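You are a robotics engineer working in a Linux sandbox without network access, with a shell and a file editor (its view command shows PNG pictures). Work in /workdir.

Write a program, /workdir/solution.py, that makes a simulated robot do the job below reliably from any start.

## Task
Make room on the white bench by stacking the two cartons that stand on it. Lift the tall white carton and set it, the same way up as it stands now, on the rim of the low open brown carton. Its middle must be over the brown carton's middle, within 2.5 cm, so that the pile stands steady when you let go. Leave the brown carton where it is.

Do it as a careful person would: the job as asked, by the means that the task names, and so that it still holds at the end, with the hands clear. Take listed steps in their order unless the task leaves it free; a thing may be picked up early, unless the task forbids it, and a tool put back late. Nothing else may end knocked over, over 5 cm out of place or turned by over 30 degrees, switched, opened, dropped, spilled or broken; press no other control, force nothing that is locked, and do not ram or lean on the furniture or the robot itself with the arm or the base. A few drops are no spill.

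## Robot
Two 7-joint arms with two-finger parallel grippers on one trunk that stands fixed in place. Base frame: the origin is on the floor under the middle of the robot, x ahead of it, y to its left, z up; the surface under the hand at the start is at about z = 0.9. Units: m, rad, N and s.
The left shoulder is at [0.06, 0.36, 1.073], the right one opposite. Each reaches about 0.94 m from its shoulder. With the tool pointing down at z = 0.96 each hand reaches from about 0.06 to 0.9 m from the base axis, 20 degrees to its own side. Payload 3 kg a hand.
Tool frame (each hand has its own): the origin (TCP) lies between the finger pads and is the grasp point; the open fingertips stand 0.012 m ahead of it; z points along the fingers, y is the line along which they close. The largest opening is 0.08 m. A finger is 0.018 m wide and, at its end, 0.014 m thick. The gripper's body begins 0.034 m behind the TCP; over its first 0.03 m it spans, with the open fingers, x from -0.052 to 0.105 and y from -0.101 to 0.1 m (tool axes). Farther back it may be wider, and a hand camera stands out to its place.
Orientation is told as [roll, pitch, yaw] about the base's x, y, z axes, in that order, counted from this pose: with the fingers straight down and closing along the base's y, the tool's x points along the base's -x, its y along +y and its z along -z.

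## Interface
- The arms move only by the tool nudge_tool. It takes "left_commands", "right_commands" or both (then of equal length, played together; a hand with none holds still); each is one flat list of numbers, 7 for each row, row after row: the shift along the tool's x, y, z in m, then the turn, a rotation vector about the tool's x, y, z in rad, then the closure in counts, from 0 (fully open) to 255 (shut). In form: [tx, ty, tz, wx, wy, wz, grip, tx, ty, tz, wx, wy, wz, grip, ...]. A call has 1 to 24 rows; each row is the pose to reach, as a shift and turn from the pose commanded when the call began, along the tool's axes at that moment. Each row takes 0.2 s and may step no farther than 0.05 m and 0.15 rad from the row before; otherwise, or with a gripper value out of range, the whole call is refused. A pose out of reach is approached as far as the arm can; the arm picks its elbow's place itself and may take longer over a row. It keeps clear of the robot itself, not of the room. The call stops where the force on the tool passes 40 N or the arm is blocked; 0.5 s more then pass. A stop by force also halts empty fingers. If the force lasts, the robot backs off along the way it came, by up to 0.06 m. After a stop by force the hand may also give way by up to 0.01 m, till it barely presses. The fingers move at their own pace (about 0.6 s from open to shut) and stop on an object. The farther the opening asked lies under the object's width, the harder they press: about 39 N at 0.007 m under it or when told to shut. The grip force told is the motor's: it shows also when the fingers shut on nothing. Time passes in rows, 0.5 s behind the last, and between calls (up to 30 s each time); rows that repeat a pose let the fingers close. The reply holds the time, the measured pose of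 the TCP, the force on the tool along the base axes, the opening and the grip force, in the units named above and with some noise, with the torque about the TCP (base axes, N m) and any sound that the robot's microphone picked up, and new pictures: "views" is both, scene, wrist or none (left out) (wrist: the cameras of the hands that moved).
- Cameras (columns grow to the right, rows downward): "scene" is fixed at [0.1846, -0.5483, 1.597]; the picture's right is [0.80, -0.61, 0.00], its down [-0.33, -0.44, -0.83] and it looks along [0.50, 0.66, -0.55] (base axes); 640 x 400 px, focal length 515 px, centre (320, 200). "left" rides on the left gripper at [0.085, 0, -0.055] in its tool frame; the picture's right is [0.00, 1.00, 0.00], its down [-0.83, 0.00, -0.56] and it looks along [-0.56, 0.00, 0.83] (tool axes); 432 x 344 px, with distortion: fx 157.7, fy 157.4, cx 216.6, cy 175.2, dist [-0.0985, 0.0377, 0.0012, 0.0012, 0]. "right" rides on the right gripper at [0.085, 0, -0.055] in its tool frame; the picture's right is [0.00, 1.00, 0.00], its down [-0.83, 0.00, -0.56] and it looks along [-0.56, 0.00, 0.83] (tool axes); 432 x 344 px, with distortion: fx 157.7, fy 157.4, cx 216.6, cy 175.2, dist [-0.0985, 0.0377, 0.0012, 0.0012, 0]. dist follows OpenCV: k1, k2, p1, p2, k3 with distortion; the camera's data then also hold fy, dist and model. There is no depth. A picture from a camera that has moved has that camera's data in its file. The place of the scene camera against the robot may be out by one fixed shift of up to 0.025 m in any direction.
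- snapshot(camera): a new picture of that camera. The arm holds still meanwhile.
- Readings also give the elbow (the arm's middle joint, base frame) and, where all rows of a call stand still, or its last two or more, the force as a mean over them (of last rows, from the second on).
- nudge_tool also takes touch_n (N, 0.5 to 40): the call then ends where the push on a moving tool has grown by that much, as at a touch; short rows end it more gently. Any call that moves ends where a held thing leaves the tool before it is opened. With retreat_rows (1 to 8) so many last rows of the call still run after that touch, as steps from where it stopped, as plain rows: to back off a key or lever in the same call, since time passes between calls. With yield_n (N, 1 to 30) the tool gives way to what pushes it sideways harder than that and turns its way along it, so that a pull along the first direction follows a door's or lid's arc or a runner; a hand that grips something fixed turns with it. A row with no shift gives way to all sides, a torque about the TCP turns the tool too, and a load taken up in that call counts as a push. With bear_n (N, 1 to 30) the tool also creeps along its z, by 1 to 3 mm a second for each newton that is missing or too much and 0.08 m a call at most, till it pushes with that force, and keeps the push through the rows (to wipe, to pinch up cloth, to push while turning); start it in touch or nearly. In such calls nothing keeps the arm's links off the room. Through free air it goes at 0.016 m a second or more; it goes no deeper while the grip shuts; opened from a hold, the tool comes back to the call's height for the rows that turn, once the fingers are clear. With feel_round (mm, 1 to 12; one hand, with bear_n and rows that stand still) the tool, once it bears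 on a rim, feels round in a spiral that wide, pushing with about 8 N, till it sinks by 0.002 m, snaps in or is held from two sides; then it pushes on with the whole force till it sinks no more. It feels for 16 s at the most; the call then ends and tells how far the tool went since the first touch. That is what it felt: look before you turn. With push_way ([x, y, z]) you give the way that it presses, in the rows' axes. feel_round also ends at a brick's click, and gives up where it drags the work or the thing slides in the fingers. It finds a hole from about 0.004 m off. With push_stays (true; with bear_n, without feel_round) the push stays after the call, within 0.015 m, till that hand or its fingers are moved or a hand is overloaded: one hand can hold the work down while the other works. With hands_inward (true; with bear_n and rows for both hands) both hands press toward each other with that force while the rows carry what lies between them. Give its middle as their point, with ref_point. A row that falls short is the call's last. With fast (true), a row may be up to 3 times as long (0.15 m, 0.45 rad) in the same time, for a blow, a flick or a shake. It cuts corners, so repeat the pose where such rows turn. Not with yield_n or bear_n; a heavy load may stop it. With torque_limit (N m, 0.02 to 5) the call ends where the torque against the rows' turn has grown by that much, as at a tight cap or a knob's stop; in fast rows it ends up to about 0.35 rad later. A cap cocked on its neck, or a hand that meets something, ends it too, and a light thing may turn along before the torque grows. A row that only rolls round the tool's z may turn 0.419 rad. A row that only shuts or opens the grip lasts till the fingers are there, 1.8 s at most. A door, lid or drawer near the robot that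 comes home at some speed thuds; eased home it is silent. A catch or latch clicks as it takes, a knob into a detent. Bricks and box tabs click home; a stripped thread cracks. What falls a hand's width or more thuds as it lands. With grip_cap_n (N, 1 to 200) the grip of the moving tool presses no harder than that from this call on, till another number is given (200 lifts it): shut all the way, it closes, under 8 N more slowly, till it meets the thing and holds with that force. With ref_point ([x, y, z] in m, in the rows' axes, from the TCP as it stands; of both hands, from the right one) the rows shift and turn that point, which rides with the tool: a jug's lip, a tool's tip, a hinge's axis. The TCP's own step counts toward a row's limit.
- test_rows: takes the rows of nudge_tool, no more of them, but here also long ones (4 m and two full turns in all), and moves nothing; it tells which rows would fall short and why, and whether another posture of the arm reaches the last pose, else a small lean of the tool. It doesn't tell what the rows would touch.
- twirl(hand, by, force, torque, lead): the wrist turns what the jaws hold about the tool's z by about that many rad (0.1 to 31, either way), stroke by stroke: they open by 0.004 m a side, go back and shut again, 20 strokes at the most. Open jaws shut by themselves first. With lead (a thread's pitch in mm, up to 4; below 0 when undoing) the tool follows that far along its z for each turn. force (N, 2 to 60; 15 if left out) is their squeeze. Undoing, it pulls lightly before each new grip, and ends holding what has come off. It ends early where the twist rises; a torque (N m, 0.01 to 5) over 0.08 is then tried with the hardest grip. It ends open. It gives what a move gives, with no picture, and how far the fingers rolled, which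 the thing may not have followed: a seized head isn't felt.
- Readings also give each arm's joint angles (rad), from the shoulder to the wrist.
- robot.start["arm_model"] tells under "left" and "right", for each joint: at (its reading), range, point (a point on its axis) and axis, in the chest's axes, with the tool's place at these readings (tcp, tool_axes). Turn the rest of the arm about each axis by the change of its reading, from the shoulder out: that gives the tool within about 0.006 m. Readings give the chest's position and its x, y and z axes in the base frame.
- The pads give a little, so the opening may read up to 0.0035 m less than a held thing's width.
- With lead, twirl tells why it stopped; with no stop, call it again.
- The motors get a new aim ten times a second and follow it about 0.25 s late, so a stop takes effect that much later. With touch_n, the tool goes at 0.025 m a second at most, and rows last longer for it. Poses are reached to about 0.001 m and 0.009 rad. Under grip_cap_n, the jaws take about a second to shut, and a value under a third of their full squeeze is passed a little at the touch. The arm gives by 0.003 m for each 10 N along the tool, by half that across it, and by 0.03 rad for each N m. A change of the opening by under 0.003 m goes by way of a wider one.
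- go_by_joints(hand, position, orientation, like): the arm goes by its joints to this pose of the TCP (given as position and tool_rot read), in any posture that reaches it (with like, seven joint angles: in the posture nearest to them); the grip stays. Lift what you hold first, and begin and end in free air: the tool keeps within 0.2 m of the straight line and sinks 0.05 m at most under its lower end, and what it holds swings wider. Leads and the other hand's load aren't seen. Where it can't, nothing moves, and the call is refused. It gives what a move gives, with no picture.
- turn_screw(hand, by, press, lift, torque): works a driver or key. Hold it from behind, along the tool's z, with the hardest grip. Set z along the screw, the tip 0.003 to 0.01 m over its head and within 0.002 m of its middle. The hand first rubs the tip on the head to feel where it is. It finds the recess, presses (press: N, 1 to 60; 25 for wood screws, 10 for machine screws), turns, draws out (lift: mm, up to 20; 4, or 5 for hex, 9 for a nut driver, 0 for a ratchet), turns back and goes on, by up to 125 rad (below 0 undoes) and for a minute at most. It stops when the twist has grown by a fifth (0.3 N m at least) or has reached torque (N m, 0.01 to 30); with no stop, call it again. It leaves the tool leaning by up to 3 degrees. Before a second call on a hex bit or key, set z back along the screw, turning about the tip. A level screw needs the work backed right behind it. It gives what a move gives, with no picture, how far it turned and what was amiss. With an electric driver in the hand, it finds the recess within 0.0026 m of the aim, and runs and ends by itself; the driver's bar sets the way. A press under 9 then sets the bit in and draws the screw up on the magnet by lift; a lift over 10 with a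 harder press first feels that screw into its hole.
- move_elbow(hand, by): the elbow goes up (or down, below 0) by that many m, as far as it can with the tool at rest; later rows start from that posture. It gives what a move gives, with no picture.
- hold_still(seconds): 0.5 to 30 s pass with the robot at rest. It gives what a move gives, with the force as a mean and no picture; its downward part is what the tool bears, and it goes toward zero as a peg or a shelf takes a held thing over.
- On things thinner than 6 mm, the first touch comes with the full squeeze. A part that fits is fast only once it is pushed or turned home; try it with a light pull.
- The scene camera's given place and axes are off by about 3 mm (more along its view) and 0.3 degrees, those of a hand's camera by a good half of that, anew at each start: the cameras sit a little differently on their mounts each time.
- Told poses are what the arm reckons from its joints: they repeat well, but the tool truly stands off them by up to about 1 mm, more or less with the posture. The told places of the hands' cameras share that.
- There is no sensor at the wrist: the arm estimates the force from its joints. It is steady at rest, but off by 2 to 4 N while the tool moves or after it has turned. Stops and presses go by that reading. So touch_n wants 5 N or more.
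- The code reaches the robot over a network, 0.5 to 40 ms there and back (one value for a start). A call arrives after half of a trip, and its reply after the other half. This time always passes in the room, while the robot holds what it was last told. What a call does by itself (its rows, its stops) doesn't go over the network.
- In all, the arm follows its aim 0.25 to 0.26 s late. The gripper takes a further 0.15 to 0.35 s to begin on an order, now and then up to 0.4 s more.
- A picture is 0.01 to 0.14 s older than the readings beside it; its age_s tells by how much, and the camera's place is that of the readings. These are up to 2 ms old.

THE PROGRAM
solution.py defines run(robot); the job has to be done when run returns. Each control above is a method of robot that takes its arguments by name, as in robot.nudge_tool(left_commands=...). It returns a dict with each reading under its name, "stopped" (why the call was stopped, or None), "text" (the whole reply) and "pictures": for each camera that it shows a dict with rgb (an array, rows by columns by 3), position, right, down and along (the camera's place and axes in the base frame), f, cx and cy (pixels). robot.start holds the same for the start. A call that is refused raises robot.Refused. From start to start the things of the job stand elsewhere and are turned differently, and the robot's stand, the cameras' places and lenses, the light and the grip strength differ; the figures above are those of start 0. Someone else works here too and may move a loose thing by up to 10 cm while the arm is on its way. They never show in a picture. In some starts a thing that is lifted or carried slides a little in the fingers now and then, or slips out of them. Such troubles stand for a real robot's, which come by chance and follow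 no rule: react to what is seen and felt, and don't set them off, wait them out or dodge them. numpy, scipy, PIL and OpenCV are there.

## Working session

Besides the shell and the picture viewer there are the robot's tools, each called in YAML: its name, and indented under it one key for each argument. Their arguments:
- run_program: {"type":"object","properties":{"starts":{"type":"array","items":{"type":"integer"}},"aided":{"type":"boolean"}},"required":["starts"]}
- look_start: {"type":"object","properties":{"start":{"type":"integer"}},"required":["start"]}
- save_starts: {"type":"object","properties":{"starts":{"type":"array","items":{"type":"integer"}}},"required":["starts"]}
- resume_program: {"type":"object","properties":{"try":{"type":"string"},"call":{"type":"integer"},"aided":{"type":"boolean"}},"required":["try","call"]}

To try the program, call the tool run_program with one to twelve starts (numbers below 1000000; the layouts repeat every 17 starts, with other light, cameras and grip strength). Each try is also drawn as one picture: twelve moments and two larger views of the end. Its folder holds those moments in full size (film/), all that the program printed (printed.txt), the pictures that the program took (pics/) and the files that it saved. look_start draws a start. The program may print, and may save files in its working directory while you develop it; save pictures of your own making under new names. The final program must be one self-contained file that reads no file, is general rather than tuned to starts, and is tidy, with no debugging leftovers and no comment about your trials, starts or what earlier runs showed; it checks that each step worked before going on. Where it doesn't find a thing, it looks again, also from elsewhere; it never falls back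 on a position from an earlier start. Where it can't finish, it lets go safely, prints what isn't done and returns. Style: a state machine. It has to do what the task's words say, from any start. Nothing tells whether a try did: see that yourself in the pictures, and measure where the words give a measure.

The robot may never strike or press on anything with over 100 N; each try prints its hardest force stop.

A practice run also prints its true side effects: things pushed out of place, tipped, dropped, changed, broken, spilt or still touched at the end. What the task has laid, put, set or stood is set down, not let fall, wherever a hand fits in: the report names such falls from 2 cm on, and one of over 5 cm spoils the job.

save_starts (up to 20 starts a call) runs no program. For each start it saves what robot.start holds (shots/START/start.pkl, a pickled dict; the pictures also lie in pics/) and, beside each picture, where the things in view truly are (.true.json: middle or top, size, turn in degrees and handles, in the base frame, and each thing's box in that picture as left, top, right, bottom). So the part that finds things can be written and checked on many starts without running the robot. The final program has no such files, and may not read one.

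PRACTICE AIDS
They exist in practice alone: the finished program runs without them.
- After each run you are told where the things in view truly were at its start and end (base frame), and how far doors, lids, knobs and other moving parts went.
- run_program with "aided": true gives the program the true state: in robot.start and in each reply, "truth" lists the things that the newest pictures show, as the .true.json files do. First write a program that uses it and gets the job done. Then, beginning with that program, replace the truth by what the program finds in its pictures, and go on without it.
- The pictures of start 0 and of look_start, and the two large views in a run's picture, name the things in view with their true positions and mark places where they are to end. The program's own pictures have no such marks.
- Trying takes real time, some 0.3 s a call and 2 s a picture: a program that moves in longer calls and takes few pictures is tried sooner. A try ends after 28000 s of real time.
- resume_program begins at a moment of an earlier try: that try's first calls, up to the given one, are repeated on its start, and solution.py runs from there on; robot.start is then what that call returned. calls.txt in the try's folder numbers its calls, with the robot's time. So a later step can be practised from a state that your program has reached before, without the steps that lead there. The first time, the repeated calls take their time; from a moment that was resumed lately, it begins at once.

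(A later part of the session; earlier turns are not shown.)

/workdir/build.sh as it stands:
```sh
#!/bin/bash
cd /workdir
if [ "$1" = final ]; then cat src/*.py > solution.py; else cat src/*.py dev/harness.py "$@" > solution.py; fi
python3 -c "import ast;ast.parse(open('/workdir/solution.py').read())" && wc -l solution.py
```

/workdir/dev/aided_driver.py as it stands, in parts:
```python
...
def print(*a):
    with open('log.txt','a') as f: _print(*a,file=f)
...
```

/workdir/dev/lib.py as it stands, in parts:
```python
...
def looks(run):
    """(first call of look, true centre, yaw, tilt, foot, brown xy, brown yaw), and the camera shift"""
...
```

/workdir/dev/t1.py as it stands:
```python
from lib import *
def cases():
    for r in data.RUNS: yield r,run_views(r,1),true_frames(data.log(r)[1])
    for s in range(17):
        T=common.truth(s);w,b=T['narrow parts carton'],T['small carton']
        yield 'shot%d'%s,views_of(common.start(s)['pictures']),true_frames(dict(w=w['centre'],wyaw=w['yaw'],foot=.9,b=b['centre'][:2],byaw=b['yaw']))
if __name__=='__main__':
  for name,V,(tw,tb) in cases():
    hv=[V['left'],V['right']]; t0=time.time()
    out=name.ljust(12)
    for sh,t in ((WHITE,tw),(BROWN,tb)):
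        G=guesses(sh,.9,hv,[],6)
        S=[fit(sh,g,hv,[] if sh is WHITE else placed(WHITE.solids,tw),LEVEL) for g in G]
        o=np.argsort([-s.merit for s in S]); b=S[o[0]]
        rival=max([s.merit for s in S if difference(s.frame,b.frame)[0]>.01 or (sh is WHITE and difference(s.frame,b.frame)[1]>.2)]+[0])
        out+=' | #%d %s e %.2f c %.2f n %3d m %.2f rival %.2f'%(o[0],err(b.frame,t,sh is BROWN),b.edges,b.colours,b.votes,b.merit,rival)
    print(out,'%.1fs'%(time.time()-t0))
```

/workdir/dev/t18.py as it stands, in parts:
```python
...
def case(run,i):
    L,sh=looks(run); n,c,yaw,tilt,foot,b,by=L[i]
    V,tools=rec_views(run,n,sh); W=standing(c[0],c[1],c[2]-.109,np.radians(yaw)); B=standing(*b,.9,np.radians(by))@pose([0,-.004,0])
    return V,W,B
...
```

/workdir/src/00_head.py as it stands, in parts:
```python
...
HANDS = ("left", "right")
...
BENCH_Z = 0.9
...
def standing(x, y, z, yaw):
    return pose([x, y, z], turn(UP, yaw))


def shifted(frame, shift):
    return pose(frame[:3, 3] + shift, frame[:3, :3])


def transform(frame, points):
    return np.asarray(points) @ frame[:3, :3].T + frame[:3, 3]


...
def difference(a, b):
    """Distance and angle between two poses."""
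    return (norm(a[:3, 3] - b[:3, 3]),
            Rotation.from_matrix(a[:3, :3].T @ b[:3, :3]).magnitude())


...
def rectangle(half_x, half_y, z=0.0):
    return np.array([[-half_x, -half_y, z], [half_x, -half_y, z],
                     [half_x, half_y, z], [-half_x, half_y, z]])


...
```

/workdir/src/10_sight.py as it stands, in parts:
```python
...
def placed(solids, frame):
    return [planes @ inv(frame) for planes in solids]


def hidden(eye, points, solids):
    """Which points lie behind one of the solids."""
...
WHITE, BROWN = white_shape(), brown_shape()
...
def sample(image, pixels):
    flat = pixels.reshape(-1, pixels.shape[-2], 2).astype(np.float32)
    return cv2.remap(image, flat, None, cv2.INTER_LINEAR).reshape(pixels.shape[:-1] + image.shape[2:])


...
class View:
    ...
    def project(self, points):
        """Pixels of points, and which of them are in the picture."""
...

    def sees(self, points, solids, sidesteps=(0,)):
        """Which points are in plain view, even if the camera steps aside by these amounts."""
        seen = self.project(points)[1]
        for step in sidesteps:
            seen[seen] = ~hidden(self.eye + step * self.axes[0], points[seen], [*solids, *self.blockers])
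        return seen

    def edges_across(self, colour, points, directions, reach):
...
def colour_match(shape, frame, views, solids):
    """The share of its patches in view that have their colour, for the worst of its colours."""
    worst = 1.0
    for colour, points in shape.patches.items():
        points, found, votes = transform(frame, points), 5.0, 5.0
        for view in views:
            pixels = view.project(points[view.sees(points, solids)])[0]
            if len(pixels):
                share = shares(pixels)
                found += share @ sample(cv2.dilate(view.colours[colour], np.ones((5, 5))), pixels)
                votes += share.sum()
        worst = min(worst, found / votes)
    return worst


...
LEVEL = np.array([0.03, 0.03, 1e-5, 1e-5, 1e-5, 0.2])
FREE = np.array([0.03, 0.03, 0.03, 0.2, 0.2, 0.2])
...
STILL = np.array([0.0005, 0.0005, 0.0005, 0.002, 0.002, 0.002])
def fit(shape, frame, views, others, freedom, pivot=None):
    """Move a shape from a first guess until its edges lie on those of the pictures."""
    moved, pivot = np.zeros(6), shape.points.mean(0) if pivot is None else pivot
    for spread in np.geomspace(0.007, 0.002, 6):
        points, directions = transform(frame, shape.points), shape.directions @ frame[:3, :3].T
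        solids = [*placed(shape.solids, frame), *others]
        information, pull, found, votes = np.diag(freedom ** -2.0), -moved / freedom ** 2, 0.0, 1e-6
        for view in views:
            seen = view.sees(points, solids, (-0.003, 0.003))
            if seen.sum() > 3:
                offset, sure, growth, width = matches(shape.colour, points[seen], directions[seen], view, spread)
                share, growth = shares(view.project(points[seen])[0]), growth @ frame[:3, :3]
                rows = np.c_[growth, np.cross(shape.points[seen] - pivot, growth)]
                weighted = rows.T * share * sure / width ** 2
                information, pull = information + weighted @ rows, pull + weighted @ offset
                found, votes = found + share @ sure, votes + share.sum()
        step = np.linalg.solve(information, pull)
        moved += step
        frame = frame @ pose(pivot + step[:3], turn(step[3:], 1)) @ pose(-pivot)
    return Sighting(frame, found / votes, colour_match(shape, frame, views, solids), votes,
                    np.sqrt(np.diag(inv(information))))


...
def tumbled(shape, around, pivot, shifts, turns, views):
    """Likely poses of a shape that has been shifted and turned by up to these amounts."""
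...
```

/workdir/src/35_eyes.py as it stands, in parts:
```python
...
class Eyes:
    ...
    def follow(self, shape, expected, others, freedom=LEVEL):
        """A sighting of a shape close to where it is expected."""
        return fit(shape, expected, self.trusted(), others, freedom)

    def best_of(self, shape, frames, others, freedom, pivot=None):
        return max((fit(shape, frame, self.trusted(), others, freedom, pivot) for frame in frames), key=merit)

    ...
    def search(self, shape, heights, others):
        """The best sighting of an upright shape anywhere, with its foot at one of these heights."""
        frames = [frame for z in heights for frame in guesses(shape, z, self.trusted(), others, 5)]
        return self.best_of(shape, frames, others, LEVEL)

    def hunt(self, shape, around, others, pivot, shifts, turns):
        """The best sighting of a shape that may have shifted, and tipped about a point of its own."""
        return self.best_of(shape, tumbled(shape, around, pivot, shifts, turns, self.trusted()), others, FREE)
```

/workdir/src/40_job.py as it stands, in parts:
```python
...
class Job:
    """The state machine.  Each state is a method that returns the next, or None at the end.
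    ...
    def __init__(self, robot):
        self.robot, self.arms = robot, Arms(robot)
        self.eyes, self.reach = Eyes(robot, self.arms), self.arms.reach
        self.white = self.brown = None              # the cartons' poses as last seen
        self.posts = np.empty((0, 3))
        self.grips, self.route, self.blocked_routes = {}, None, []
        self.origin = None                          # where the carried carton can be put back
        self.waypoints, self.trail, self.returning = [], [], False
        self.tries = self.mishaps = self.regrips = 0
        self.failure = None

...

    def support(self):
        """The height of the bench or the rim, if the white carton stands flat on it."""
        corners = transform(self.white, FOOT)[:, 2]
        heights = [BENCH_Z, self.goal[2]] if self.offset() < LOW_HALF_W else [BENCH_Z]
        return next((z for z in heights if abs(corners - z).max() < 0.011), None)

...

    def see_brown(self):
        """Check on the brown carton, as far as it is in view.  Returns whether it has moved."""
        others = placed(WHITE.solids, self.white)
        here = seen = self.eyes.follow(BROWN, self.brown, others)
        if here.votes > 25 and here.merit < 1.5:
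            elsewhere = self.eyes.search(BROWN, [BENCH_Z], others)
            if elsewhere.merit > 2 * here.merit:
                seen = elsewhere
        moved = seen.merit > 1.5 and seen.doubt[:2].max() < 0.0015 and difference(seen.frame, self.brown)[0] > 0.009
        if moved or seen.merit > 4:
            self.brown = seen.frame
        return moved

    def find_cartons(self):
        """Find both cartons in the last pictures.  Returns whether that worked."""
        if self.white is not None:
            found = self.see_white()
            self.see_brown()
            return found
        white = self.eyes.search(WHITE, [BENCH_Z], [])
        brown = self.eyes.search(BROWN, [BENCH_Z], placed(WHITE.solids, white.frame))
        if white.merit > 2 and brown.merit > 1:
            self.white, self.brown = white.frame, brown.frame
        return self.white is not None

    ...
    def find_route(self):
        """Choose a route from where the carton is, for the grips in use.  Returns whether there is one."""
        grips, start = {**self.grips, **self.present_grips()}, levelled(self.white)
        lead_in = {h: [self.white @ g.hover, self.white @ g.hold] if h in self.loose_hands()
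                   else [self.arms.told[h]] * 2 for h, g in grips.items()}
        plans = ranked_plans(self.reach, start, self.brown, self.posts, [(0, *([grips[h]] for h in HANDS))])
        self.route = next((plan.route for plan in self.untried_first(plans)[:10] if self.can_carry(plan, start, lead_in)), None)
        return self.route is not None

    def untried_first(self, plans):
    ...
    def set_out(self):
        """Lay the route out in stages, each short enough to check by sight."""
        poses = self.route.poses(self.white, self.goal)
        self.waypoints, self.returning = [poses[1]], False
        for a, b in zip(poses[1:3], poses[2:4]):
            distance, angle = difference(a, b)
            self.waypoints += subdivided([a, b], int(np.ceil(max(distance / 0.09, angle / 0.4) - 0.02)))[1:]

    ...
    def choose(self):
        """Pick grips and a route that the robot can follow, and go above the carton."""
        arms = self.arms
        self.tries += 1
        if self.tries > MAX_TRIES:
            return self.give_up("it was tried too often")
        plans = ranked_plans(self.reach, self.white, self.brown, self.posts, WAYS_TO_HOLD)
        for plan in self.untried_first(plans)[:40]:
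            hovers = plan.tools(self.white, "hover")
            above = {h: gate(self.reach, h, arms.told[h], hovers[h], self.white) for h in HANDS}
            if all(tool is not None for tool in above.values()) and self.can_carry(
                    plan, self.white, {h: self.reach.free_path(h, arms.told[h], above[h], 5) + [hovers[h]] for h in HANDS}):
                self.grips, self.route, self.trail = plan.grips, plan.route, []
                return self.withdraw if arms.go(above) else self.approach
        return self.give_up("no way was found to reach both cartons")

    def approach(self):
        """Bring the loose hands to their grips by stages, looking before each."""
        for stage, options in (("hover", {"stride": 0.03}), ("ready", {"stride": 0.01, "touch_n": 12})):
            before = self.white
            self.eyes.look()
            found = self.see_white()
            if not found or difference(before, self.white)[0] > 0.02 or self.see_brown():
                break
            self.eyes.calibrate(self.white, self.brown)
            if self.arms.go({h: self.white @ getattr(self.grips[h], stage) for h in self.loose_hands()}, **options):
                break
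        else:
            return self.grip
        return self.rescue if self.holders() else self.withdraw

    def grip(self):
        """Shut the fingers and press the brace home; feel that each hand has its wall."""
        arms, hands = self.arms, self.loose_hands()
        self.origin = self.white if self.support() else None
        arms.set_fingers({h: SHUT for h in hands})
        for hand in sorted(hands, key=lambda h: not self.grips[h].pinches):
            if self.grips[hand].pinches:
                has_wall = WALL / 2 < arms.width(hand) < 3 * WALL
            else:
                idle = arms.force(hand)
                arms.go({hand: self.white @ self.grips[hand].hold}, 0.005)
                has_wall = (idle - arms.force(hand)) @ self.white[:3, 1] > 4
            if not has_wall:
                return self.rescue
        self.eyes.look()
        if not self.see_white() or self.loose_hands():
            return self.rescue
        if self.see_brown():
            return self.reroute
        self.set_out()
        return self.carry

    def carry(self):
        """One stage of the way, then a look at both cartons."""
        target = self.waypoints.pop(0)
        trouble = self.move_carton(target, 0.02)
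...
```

```bash
cd /workdir/dev && cat > t21.py <<'E'
from t1 import *
ims=[]
for name,V,(tw,tb) in cases():
    if name not in('008_start9','008_start6','shot14'): continue
    row_=[]
    for c in HANDS:
        v=V[c]; im=np.ascontiguousarray(v.picture['rgb'][:,:,::-1]).copy(); im=cv2.resize(im,None,fx=1.5,fy=1.5)
        for col,pts in WHITE.patches.items():
            P=transform(tw,pts); P=P[v.sees(P,placed(WHITE.solids,tw))]
            if not len(P): continue
            px=v.project(P)[0]; ok=sample(cv2.dilate(v.colours[col],np.ones((5,5))),px)
            print(name,c,col,len(P),ok.mean())
            for u,o in zip(px,ok): cv2.circle(im,tuple(int(a*1.5) for a in u),2,(0,200,0) if o>.5 else (0,0,255),-1)
        row_.append(im)
    ims.append(np.hstack(row_))
cv2.imwrite('/workdir/pics/m1.png',np.vstack(ims))
E
python3 t21.py
```

```text
008_start6 left white 81 1.0
008_start6 left black 2 0.0
008_start6 right white 81 1.0
008_start9 left white 117 1.0
008_start9 right white 81 1.0
008_start9 right black 18 0.0
shot14 left white 45 1.0
shot14 left black 9 1.0
shot14 right white 42 1.0
```

View /workdir/pics/m1.png

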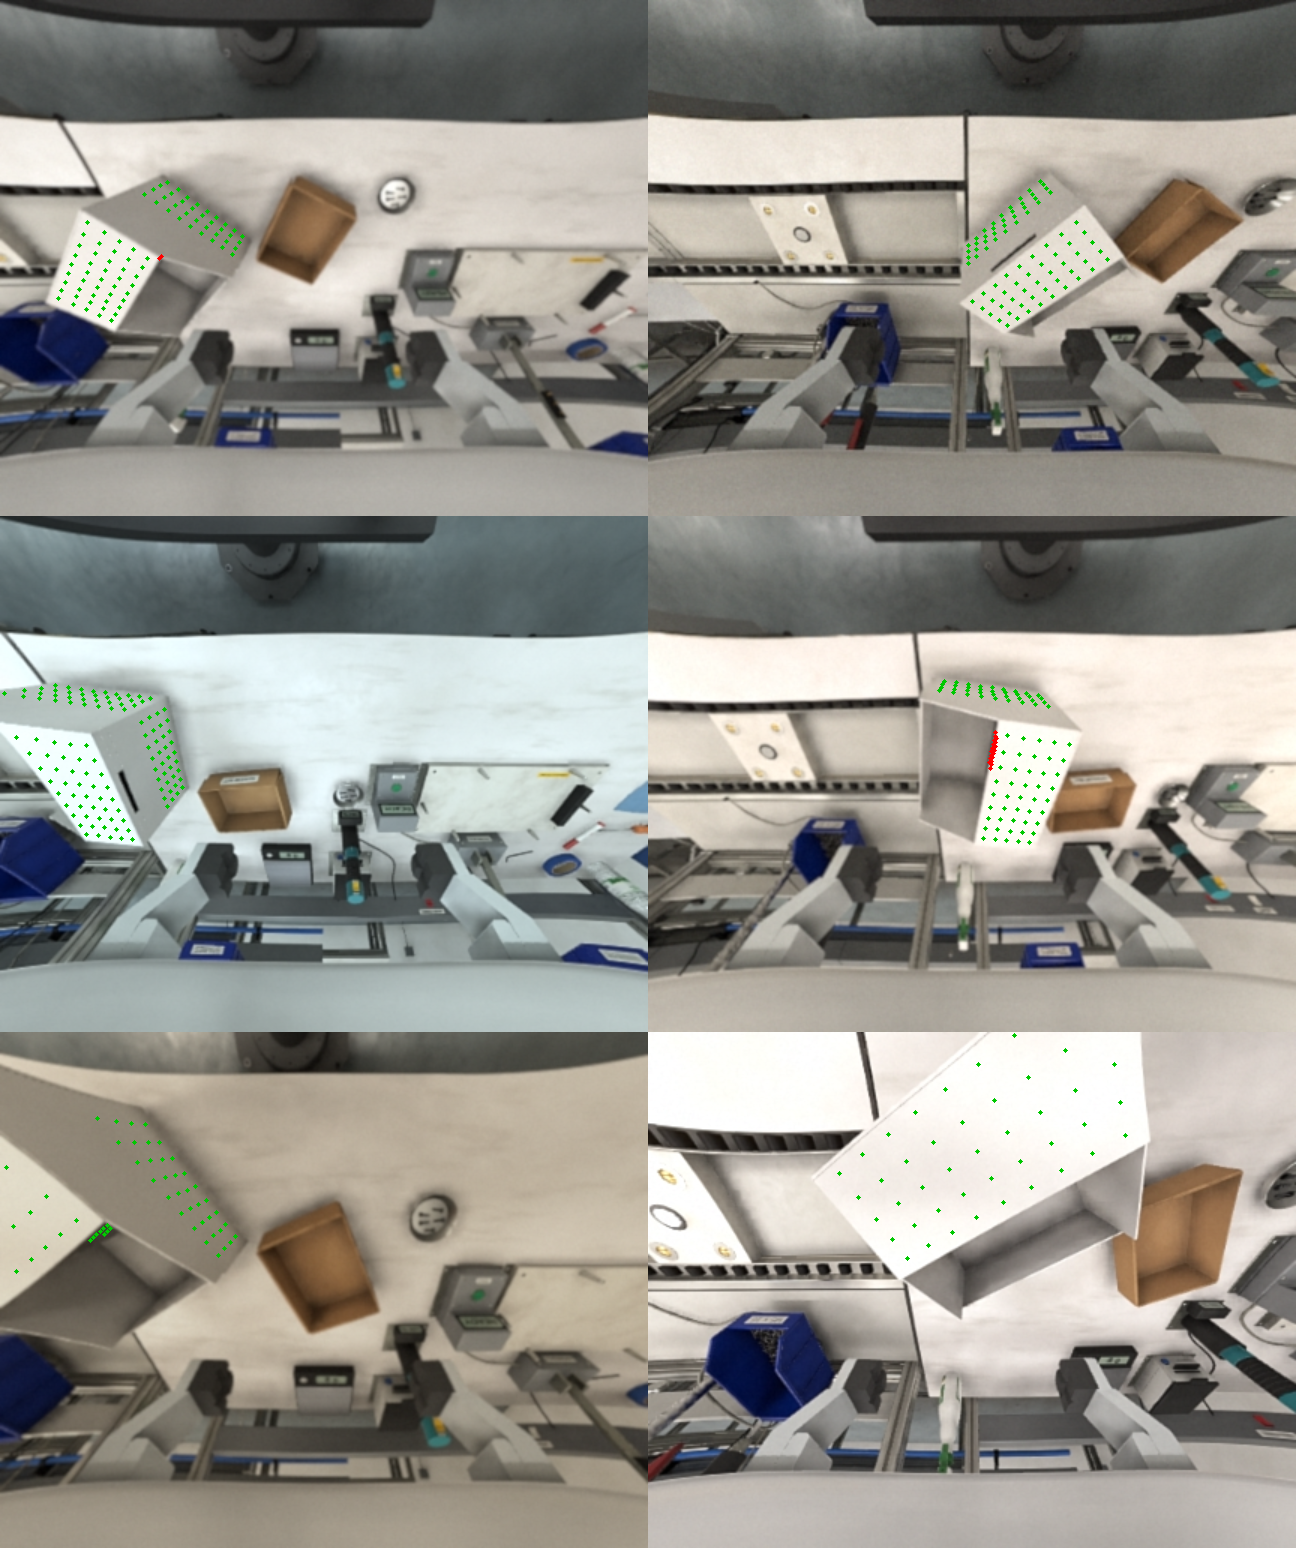

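```bash
cd /workdir && python3 - <<'E'
p='src/10_sight.py'; s=open(p).read()
s=s.replace('''    def sees(self, points, solids, sidesteps=(0,)):
        """Which points are in plain view, even if the camera steps aside by these amounts."""
        seen = self.project(points)[1]
        for step in sidesteps:
            seen[seen] = ~hidden(self.eye + step * self.axes[0], points[seen], [*solids, *self.blockers])
        return seen
''','''    def sees(self, points, solids, sidesteps=((0, 0),)):
        """Which points are in plain view, even if the camera steps right and down by these amounts."""
        seen = self.project(points)[1]
        for step in sidesteps:
            seen[seen] = ~hidden(self.eye + step @ self.axes[:2], points[seen], [*solids, *self.blockers])
        return seen
''')
s=s.replace("view.sees(points, solids, (-0.003, 0.003))","view.sees(points, solids, [(-0.003, 0), (0.003, 0)])")
s=s.replace('''            pixels = view.project(points[view.sees(points, solids)])[0]
            if len(pixels):''','''            pixels = view.project(points[view.sees(points, solids, rectangle(0.015, 0.015)[:, :2])])[0]
            if len(pixels):''')
open(p,'w').write(s)
E
cd dev && python3 t1.py | awk '{print}' | cut -c1-175; cat t17.py
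```

```text
007_start0   | #0 (  2.9  -0.3  -0.0   -0.2°) e 0.60 c 1.00 n 194 m 4.83 rival 2.51 | #0 ( -2.8   1.9   0.0   -0.6°) e 0.54 c 1.00 n 109 m 3.00 rival 0.14 3.1s
007_start2   | #1 ( -1.8  -0.2  -0.0   -1.6°) e 0.55 c 1.00 n 210 m 4.32 rival 0.80 | #0 (  2.0  -0.7  -0.0    1.2°) e 0.44 c 0.97 n  97 m 1.79 rival 0.34 3.1s
007_start4   | #1 ( -1.7  -1.8  -0.0   -0.6°) e 0.72 c 1.00 n 221 m 6.97 rival 1.81 | #0 ( -1.6  -0.3  -0.0   -1.4°) e 0.50 c 1.00 n 105 m 2.54 rival 0.17 2.1s
007_start5   | #0 (  1.0   1.1  -0.0   -0.1°) e 0.48 c 1.00 n 213 m 3.31 rival 0.93 | #0 (  3.7   0.2  -0.0   -0.6°) e 0.54 c 1.00 n  95 m 2.84 rival 0.00 2.3s
008_start10  | #1 (  1.7  -1.0  -0.0    0.3°) e 0.72 c 0.99 n 196 m 6.51 rival 1.15 | #0 (  1.4   3.3  -0.0   -2.4°) e 0.45 c 1.00 n  76 m 1.71 rival 0.00 2.2s
008_start14  | #1 (  2.8  -1.7  -0.0    0.6°) e 0.62 c 1.00 n 196 m 5.22 rival 1.85 | #0 (  2.8   3.0  -0.0   -0.3°) e 0.40 c 0.97 n 103 m 1.44 rival 0.00 2.1s
008_start15  | #0 ( -1.8  -0.6   0.0   -0.5°) e 0.59 c 1.00 n 162 m 4.31 rival 2.38 | #0 ( -3.1   2.0   0.0   -0.8°) e 0.60 c 1.00 n  97 m 3.48 rival 0.04 2.3s
008_start28  | #0 (  1.1   2.6  -0.0    0.1°) e 0.70 c 1.00 n 218 m 6.65 rival 1.96 | #0 ( -3.6   6.0  -0.0   -0.3°) e 0.58 c 1.00 n  96 m 3.23 rival 0.10 2.8s
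008_start29  | #0 (  0.5   1.6   0.0   -0.5°) e 0.69 c 0.99 n 215 m 6.39 rival 1.60 | #0 ( -1.7   6.9  -0.0   -0.1°) e 0.54 c 1.00 n 101 m 2.94 rival 0.16 3.3s
008_start3   | #0 (  0.7   0.7  -0.0   -0.5°) e 0.50 c 1.00 n 168 m 3.29 rival 0.48 | #0 (  3.1   1.8  -0.0    0.0°) e 0.49 c 1.00 n 110 m 2.49 rival 0.02 3.2s
008_start33  | #0 ( -0.7   4.0  -0.0   -0.2°) e 0.63 c 1.00 n 241 m 5.90 rival 0.55 | #0 (  5.6  -1.3  -0.0   -0.1°) e 0.48 c 0.97 n 103 m 2.17 rival 0.41 4.6s
008_start6   | #1 (  0.9  -2.6  -0.0   -0.7°) e 0.52 c 1.00 n 171 m 3.51 rival 1.36 | #0 (  2.7   4.6   0.0   -0.8°) e 0.43 c 0.99 n  97 m 1.79 rival 0.00 4.7s
008_start7   | #0 ( -1.0  -0.3  -0.0    1.1°) e 0.55 c 1.00 n 191 m 4.12 rival 1.05 | #0 ( -1.2  -1.5  -0.0    0.3°) e 0.51 c 1.00 n 101 m 2.61 rival 0.30 3.0s
008_start9   | #0 (  0.9   1.0  -0.0    0.3°) e 0.71 c 1.00 n 188 m 6.26 rival 0.35 | #0 (  5.0  -2.8  -0.0    0.1°) e 0.43 c 1.00 n  76 m 1.55 rival 0.28 3.1s
shot0        | #0 (  2.3  -0.5  -0.0    0.1°) e 0.59 c 1.00 n 208 m 4.84 rival 0.74 | #0 ( -2.4   2.5   0.0   -0.4°) e 0.53 c 1.00 n 124 m 3.17 rival 0.53 2.8s
shot1        | #0 ( -0.8   0.6  -0.0    0.1°) e 0.70 c 1.00 n  80 m 4.01 rival 0.83 | #0 ( -2.1   1.4  -0.0   -0.3°) e 0.59 c 1.00 n 100 m 3.38 rival 0.42 2.6s
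shot2        | #1 ( -2.3  -1.9  -0.0   -0.6°) e 0.68 c 1.00 n 207 m 6.13 rival 1.55 | #0 (  1.1  -1.0  -0.0    0.4°) e 0.56 c 0.98 n 125 m 3.35 rival 0.15 2.7s
shot3        | #0 ( -1.9   0.6  -0.0    1.1°) e 0.58 c 1.00 n 162 m 4.15 rival 1.37 | #0 (  3.1   1.1  -0.0    0.1°) e 0.59 c 1.00 n 152 m 4.19 rival 0.08 3.3s
shot4        | #1 ( -0.9  -2.6  -0.0   -0.5°) e 0.76 c 1.00 n 223 m 7.58 rival 2.75 | #0 ( -1.0   0.0  -0.0   -1.1°) e 0.55 c 1.00 n 130 m 3.38 rival 0.38 3.6s
shot5        | #0 ( -2.5   0.4  -0.0    0.3°) e 0.65 c 1.00 n 208 m 5.74 rival 1.49 | #0 (  2.8  -1.2   0.0   -0.6°) e 0.69 c 1.00 n  77 m 3.84 rival 0.05 3.3s
shot6        | #1 ( -0.8  -2.2   0.0   -0.4°) e 0.60 c 1.00 n 194 m 4.82 rival 2.63 | #0 ( -4.0   1.7   0.0   -0.6°) e 0.59 c 1.00 n 122 m 3.81 rival 0.54 2.3s
shot7        | #0 (  0.0  -1.0  -0.0    0.3°) e 0.70 c 1.00 n 232 m 6.88 rival 1.85 | #0 ( -2.8   0.9   0.0   -0.1°) e 0.52 c 0.99 n 129 m 2.99 rival 0.27 2.4s
shot8        | #0 ( -0.1  -1.1   0.0   -0.3°) e 0.73 c 1.00 n 235 m 7.44 rival 1.92 | #0 ( -2.4  -0.2  -0.0   -0.2°) e 0.53 c 1.00 n 107 m 2.95 rival 0.00 2.6s
shot9        | #0 (  0.0   1.5  -0.0    0.2°) e 0.76 c 1.00 n 196 m 7.19 rival 1.56 | #0 (  3.2  -1.6  -0.0   -1.0°) e 0.50 c 0.98 n  85 m 2.25 rival 0.43 2.5s
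shot10       | #1 (  1.1  -0.7  -0.0    0.2°) e 0.79 c 0.97 n 105 m 5.29 rival 2.84 | #0 (  2.1   0.7   0.0   -0.3°) e 0.53 c 1.00 n 128 m 3.15 rival 0.02 2.4s
shot11       | #0 (  3.8  -1.2   0.0    0.4°) e 0.63 c 1.00 n 220 m 5.60 rival 0.67 | #0 (  1.8   7.8   0.0    0.3°) e 0.60 c 1.00 n  62 m 2.75 rival 0.14 2.4s
shot12       | #0 (  1.2  -0.1  -0.0   -0.2°) e 0.56 c 1.00 n 142 m 3.68 rival 0.31 | #0 (  1.3   4.8   0.0   -0.3°) e 0.62 c 1.00 n 127 m 4.18 rival 0.73 2.5s
shot13       | #1 (  3.7  -0.9   0.0    0.1°) e 0.76 c 1.00 n 216 m 7.51 rival 2.30 | #0 (  1.7   7.2   0.0   -0.5°) e 0.50 c 1.00 n 103 m 2.50 rival 0.49 2.7s
shot14       | #1 (  2.3  -1.4  -0.0    0.6°) e 0.61 c 1.00 n 183 m 4.94 rival 2.48 | #0 (  1.8   2.5  -0.0   -0.7°) e 0.55 c 1.00 n 120 m 3.27 rival 0.01 2.2s
shot15       | #0 ( -1.0  -0.1   0.0   -1.3°) e 0.60 c 1.00 n 202 m 4.99 rival 2.40 | #0 ( -0.2   2.3   0.0   -0.3°) e 0.65 c 1.00 n 135 m 4.66 rival 0.51 1.9s
shot16       | #0 ( -0.1   1.6  -0.0    0.0°) e 0.63 c 1.00 n 172 m 4.97 rival 0.90 | #0 (  2.0  -0.4  -0.0    0.8°) e 0.56 c 0.95 n  75 m 2.41 rival 0.00 1.8s
from lib import *
mode=sys.argv[1]
STILL=np.array([.0005]*3+[.002]*3)
if 'j' in mode:
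    def sees(self, points, solids=()):
        seen = self.project(points)[1]
        for side in (-0.003,0.003):
            seen[seen] = ~hidden(self.eye+side*self.axes[0], points[seen], [*solids, *self.blockers])
        return seen
    View.sees=sees
def sagged(white,tcps):
    out=[white]
    for a,b in (tcps,tcps[::-1]):
        axis=np.cross(UP,b-a)/norm(b-a)**2
        out+=[pose(a,turn(axis,s))@pose(-a)@white for s in (.012,.026)]
    return out
T0=0;N=0
for r in data.RUNS:
    V=run_views(r,1);tw,tb=true_frames(data.log(r)[1])
    ev=shift_evidence(V['scene'],[(WHITE,tw),(BROWN,tb)]); rel=None; out=[];Q=[];R=[]
    for n,L in seq(r):
        k='carry' if L['tag']=='carry' else 'free'
        V=run_views(r,n,widths={h:(.003 if k=='carry' else .08) for h in HANDS})
        tw,tb=true_frames(L); tw[2,3]=L['w'][2]-.109
        tools={h:tool_of(V[h].picture) for h in HANDS}
        if ev.max()<80 and L['tag'] in('above','hover'): ev+=shift_evidence(V['scene'],[(WHITE,tw),(BROWN,tb)])
        V['scene'].eye+=SHIFTS[ev.argmax()]
        vs=[V[c] for c in V if c!='scene' or ev.max()>=50]
        if k=='free': continue
        P=np.array([transform(inv(tw),tools[h][:3,3]) for h in HANDS]); side=abs(P[0,0])>.1
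        f=shifted(tw,[.001,-.001,.001]) if rel is None else tools['right']@rel; o=placed(BROWN.solids,tb)
        t0=time.time()
        a=fit(WHITE,f,vs,o,STILL)
        b=max((fit(WHITE,g,vs,o,PINCHED if side and 'p' in mode else FREE,P.mean(0)) for g in sagged(f,[tools[h][:3,3] for h in HANDS])),key=merit)
        T0+=time.time()-t0;N+=1
        w=b if b.merit>1.15*a.merit else a; R.append(b.merit/a.merit)
        rel=inv(tools['right'])@w.frame
        out.append(np.r_[((inv(tw)@w.frame@[0,0,.109,1])[:3]-[0,0,.109])*1000,np.degrees(tilt_of(w.frame))-L['tilt']]); Q.append(w.edges)
    print(r,'side ' if side else 'brace','max',abs(np.array(out)).max(0).round(1),'e %.2f-%.2f'%(min(Q),max(Q)),np.round(R,2))
print(T0/N)
```

```bash
cd /workdir && python3 - <<'E'
p='src/35_eyes.py'; s=open(p).read()
s=s.replace('''    def hunt(self, shape, around, others, pivot, shifts, turns):
        """The best sighting of a shape that may have shifted, and tipped about a point of its own."""
        return self.best_of(shape, tumbled(shape, around, pivot, shifts, turns, self.trusted()), others, FREE)
''','''    def hunt(self, shape, around, others, pivot, shifts, turns):
        """The best sighting of a shape that may have shifted, and turned about a point of its own."""
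        frames = tumbled(shape, around, pivot, shifts, turns, self.trusted())
        return self.best_of(shape, frames, others, FREE if any(turns[:2]) else LEVEL)
''')
open(p,'w').write(s)

p='src/40_job.py'; s=open(p).read()
a=s.index('    def see_brown(self):'); b=s.index('    def find_cartons(self):')
s=s[:a]+'''    def see_brown(self):
        """Update the brown carton's pose, if the last pictures show it well or show that it has moved."""
        eyes, others = self.eyes, placed(WHITE.solids, self.white)
        unmoved, seen = (eyes.follow(BROWN, self.brown, others, freedom) for freedom in (STILL, LEVEL))
        if seen.votes > 25 and seen.merit < 1.2:
            seen = max(seen, eyes.search(BROWN, [BENCH_Z], others),
                       eyes.hunt(BROWN, self.brown, others, np.zeros(3), [0.1, 0.1, 0], [0, 0, 0.4]), key=merit)
        moved = (seen.merit > max(1.4, 2 * unmoved.merit) and seen.doubt[:2].max() < 0.0025
                 and difference(seen.frame, self.brown)[0] > 0.014)
        if moved or seen.merit > 4:
            self.brown = seen.frame

'''+s[b:]
s=s.replace('''            if not found or difference(before, self.white)[0] > 0.02 or self.see_brown():
                break
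''','''            if not found or difference(before, self.white)[0] > 0.02:
                break
            self.see_brown()
''')
s=s.replace('''        if self.see_brown():
            return self.reroute
        self.set_out()
        return self.carry

    def carry''','''        self.see_brown()
        if self.goal_moved():
            return self.reroute
        self.set_out()
        return self.carry

    def carry''')
s=s.replace('''            if self.see_brown():
                return self.reroute
            near_origin''','''            self.see_brown()
            if self.goal_moved():
                return self.reroute
            near_origin''')
s=s.replace('''    def support(self):
''','''    def goal_moved(self):
        return norm(self.goal - self.aim) > 0.012

    def support(self):
''')
s=s.replace('''        self.origin = None                          # where''','''        self.aim = None                             # the goal that the route was chosen for
        self.origin = None                          # where''')
s=s.replace('''        return self.route is not None
''','''        self.aim = self.goal
        return self.route is not None
''')
s=s.replace("self.grips, self.route, self.trail = plan.grips, plan.route, []","self.grips, self.route, self.aim, self.trail = plan.grips, plan.route, self.goal, []")
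s=s.replace('''            return self.carry
        return self.lay_down if self.origin is None else self.turn_back
''','''            return self.carry
        if self.support():
            return self.release
        return self.lay_down if self.origin is None else self.turn_back
''')
open(p,'w').write(s)
E
cd dev && cat > t22.py <<'E'
from t18 import *
import glob,os
runs=[os.path.basename(r) for r in sorted(glob.glob('/workdir/runs/%s_*'%sys.argv[2]))]
runs=runs[int(sys.argv[1])::2]
rng=np.random.default_rng(0)
class E(Eyes):
    def __init__(s,vs): s.vs=vs
    def trusted(s): return s.vs
for run in runs:
    L,sh=looks(run); idx=list(range(1,len(L))) if run!='012_start12' else [1,2]
    out=[]
    for i in idx:
        if L[i][3]>3: continue
        V,W,B=case(run,i); j=Job.__new__(Job); j.eyes=E(list(V.values())); j.white=W
        j.brown=shifted(B,np.r_[rng.normal(0,.002,2),0]); j.see_brown(); e0=difference(j.brown,B)[0]
        a=rng.uniform(0,6.3); d=rng.uniform(.02,.1); j.brown=shifted(B,d*np.array([np.cos(a),np.sin(a),0]))@standing(0,0,0,rng.uniform(-.2,.2)); j.see_brown()
        out.append('%d:%d|%d>%d'%(i,e0*1000,d*1000,1000*difference(j.brown,B)[0]))
    print(run,*out,sep='  ')
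E
(python3 t22.py 0 012 & python3 t22.py 1 012; wait)
```

```text
012_start1  1:0|21>0  2:0|63>0  3:0|22>0  4:0|43>0  9:0|71>0  10:0|74>0  11:1|77>1  12:1|94>1  13:3|47>0  14:2|26>1  15:2|24>1  16:1|38>38  17:2|66>66  18:3|49>49  19:1|96>9  20:3|95>95
012_start12  1:4|82>8  2:3|29>29
012_start17  1:3|89>2  2:1|91>1  3:3|93>3  4:2|23>4  5:4|21>4  6:1|87>5  7:2|64>5  8:2|29>5  9:1|64>64  10:2|96>4  11:5|31>7  12:1|53>53  13:1|72>72  14:1|89>89  15:2|98>4
012_start11  1:0|21>21  2:2|63>63  3:1|22>22  4:1|43>43  6:2|71>71  7:1|74>74  8:2|77>77  9:1|94>94  10:3|47>2  11:2|26>2  12:2|24>3  13:1|38>2  14:2|66>66  15:3|49>6
012_start16  1:1|96>2  2:3|95>4  3:4|82>4  4:3|29>4  5:3|89>3  7:1|91>1  8:3|93>1  9:2|23>2  10:4|21>21  11:1|87>87  12:2|64>64  13:2|29>29  14:1|64>64  15:2|96>1
012_start5  1:5|31>3  2:1|53>2  3:1|72>2  4:1|89>2  5:2|98>3  6:1|90>4  7:4|34>34  8:1|94>94  9:4|73>73  10:1|64>64  11:2|27>27  12:2|98>98  13:1|35>35  14:3|59>59  15:1|78>3
```

```bash
cd /workdir && ./build.sh
```

```text
1331 solution.py
```

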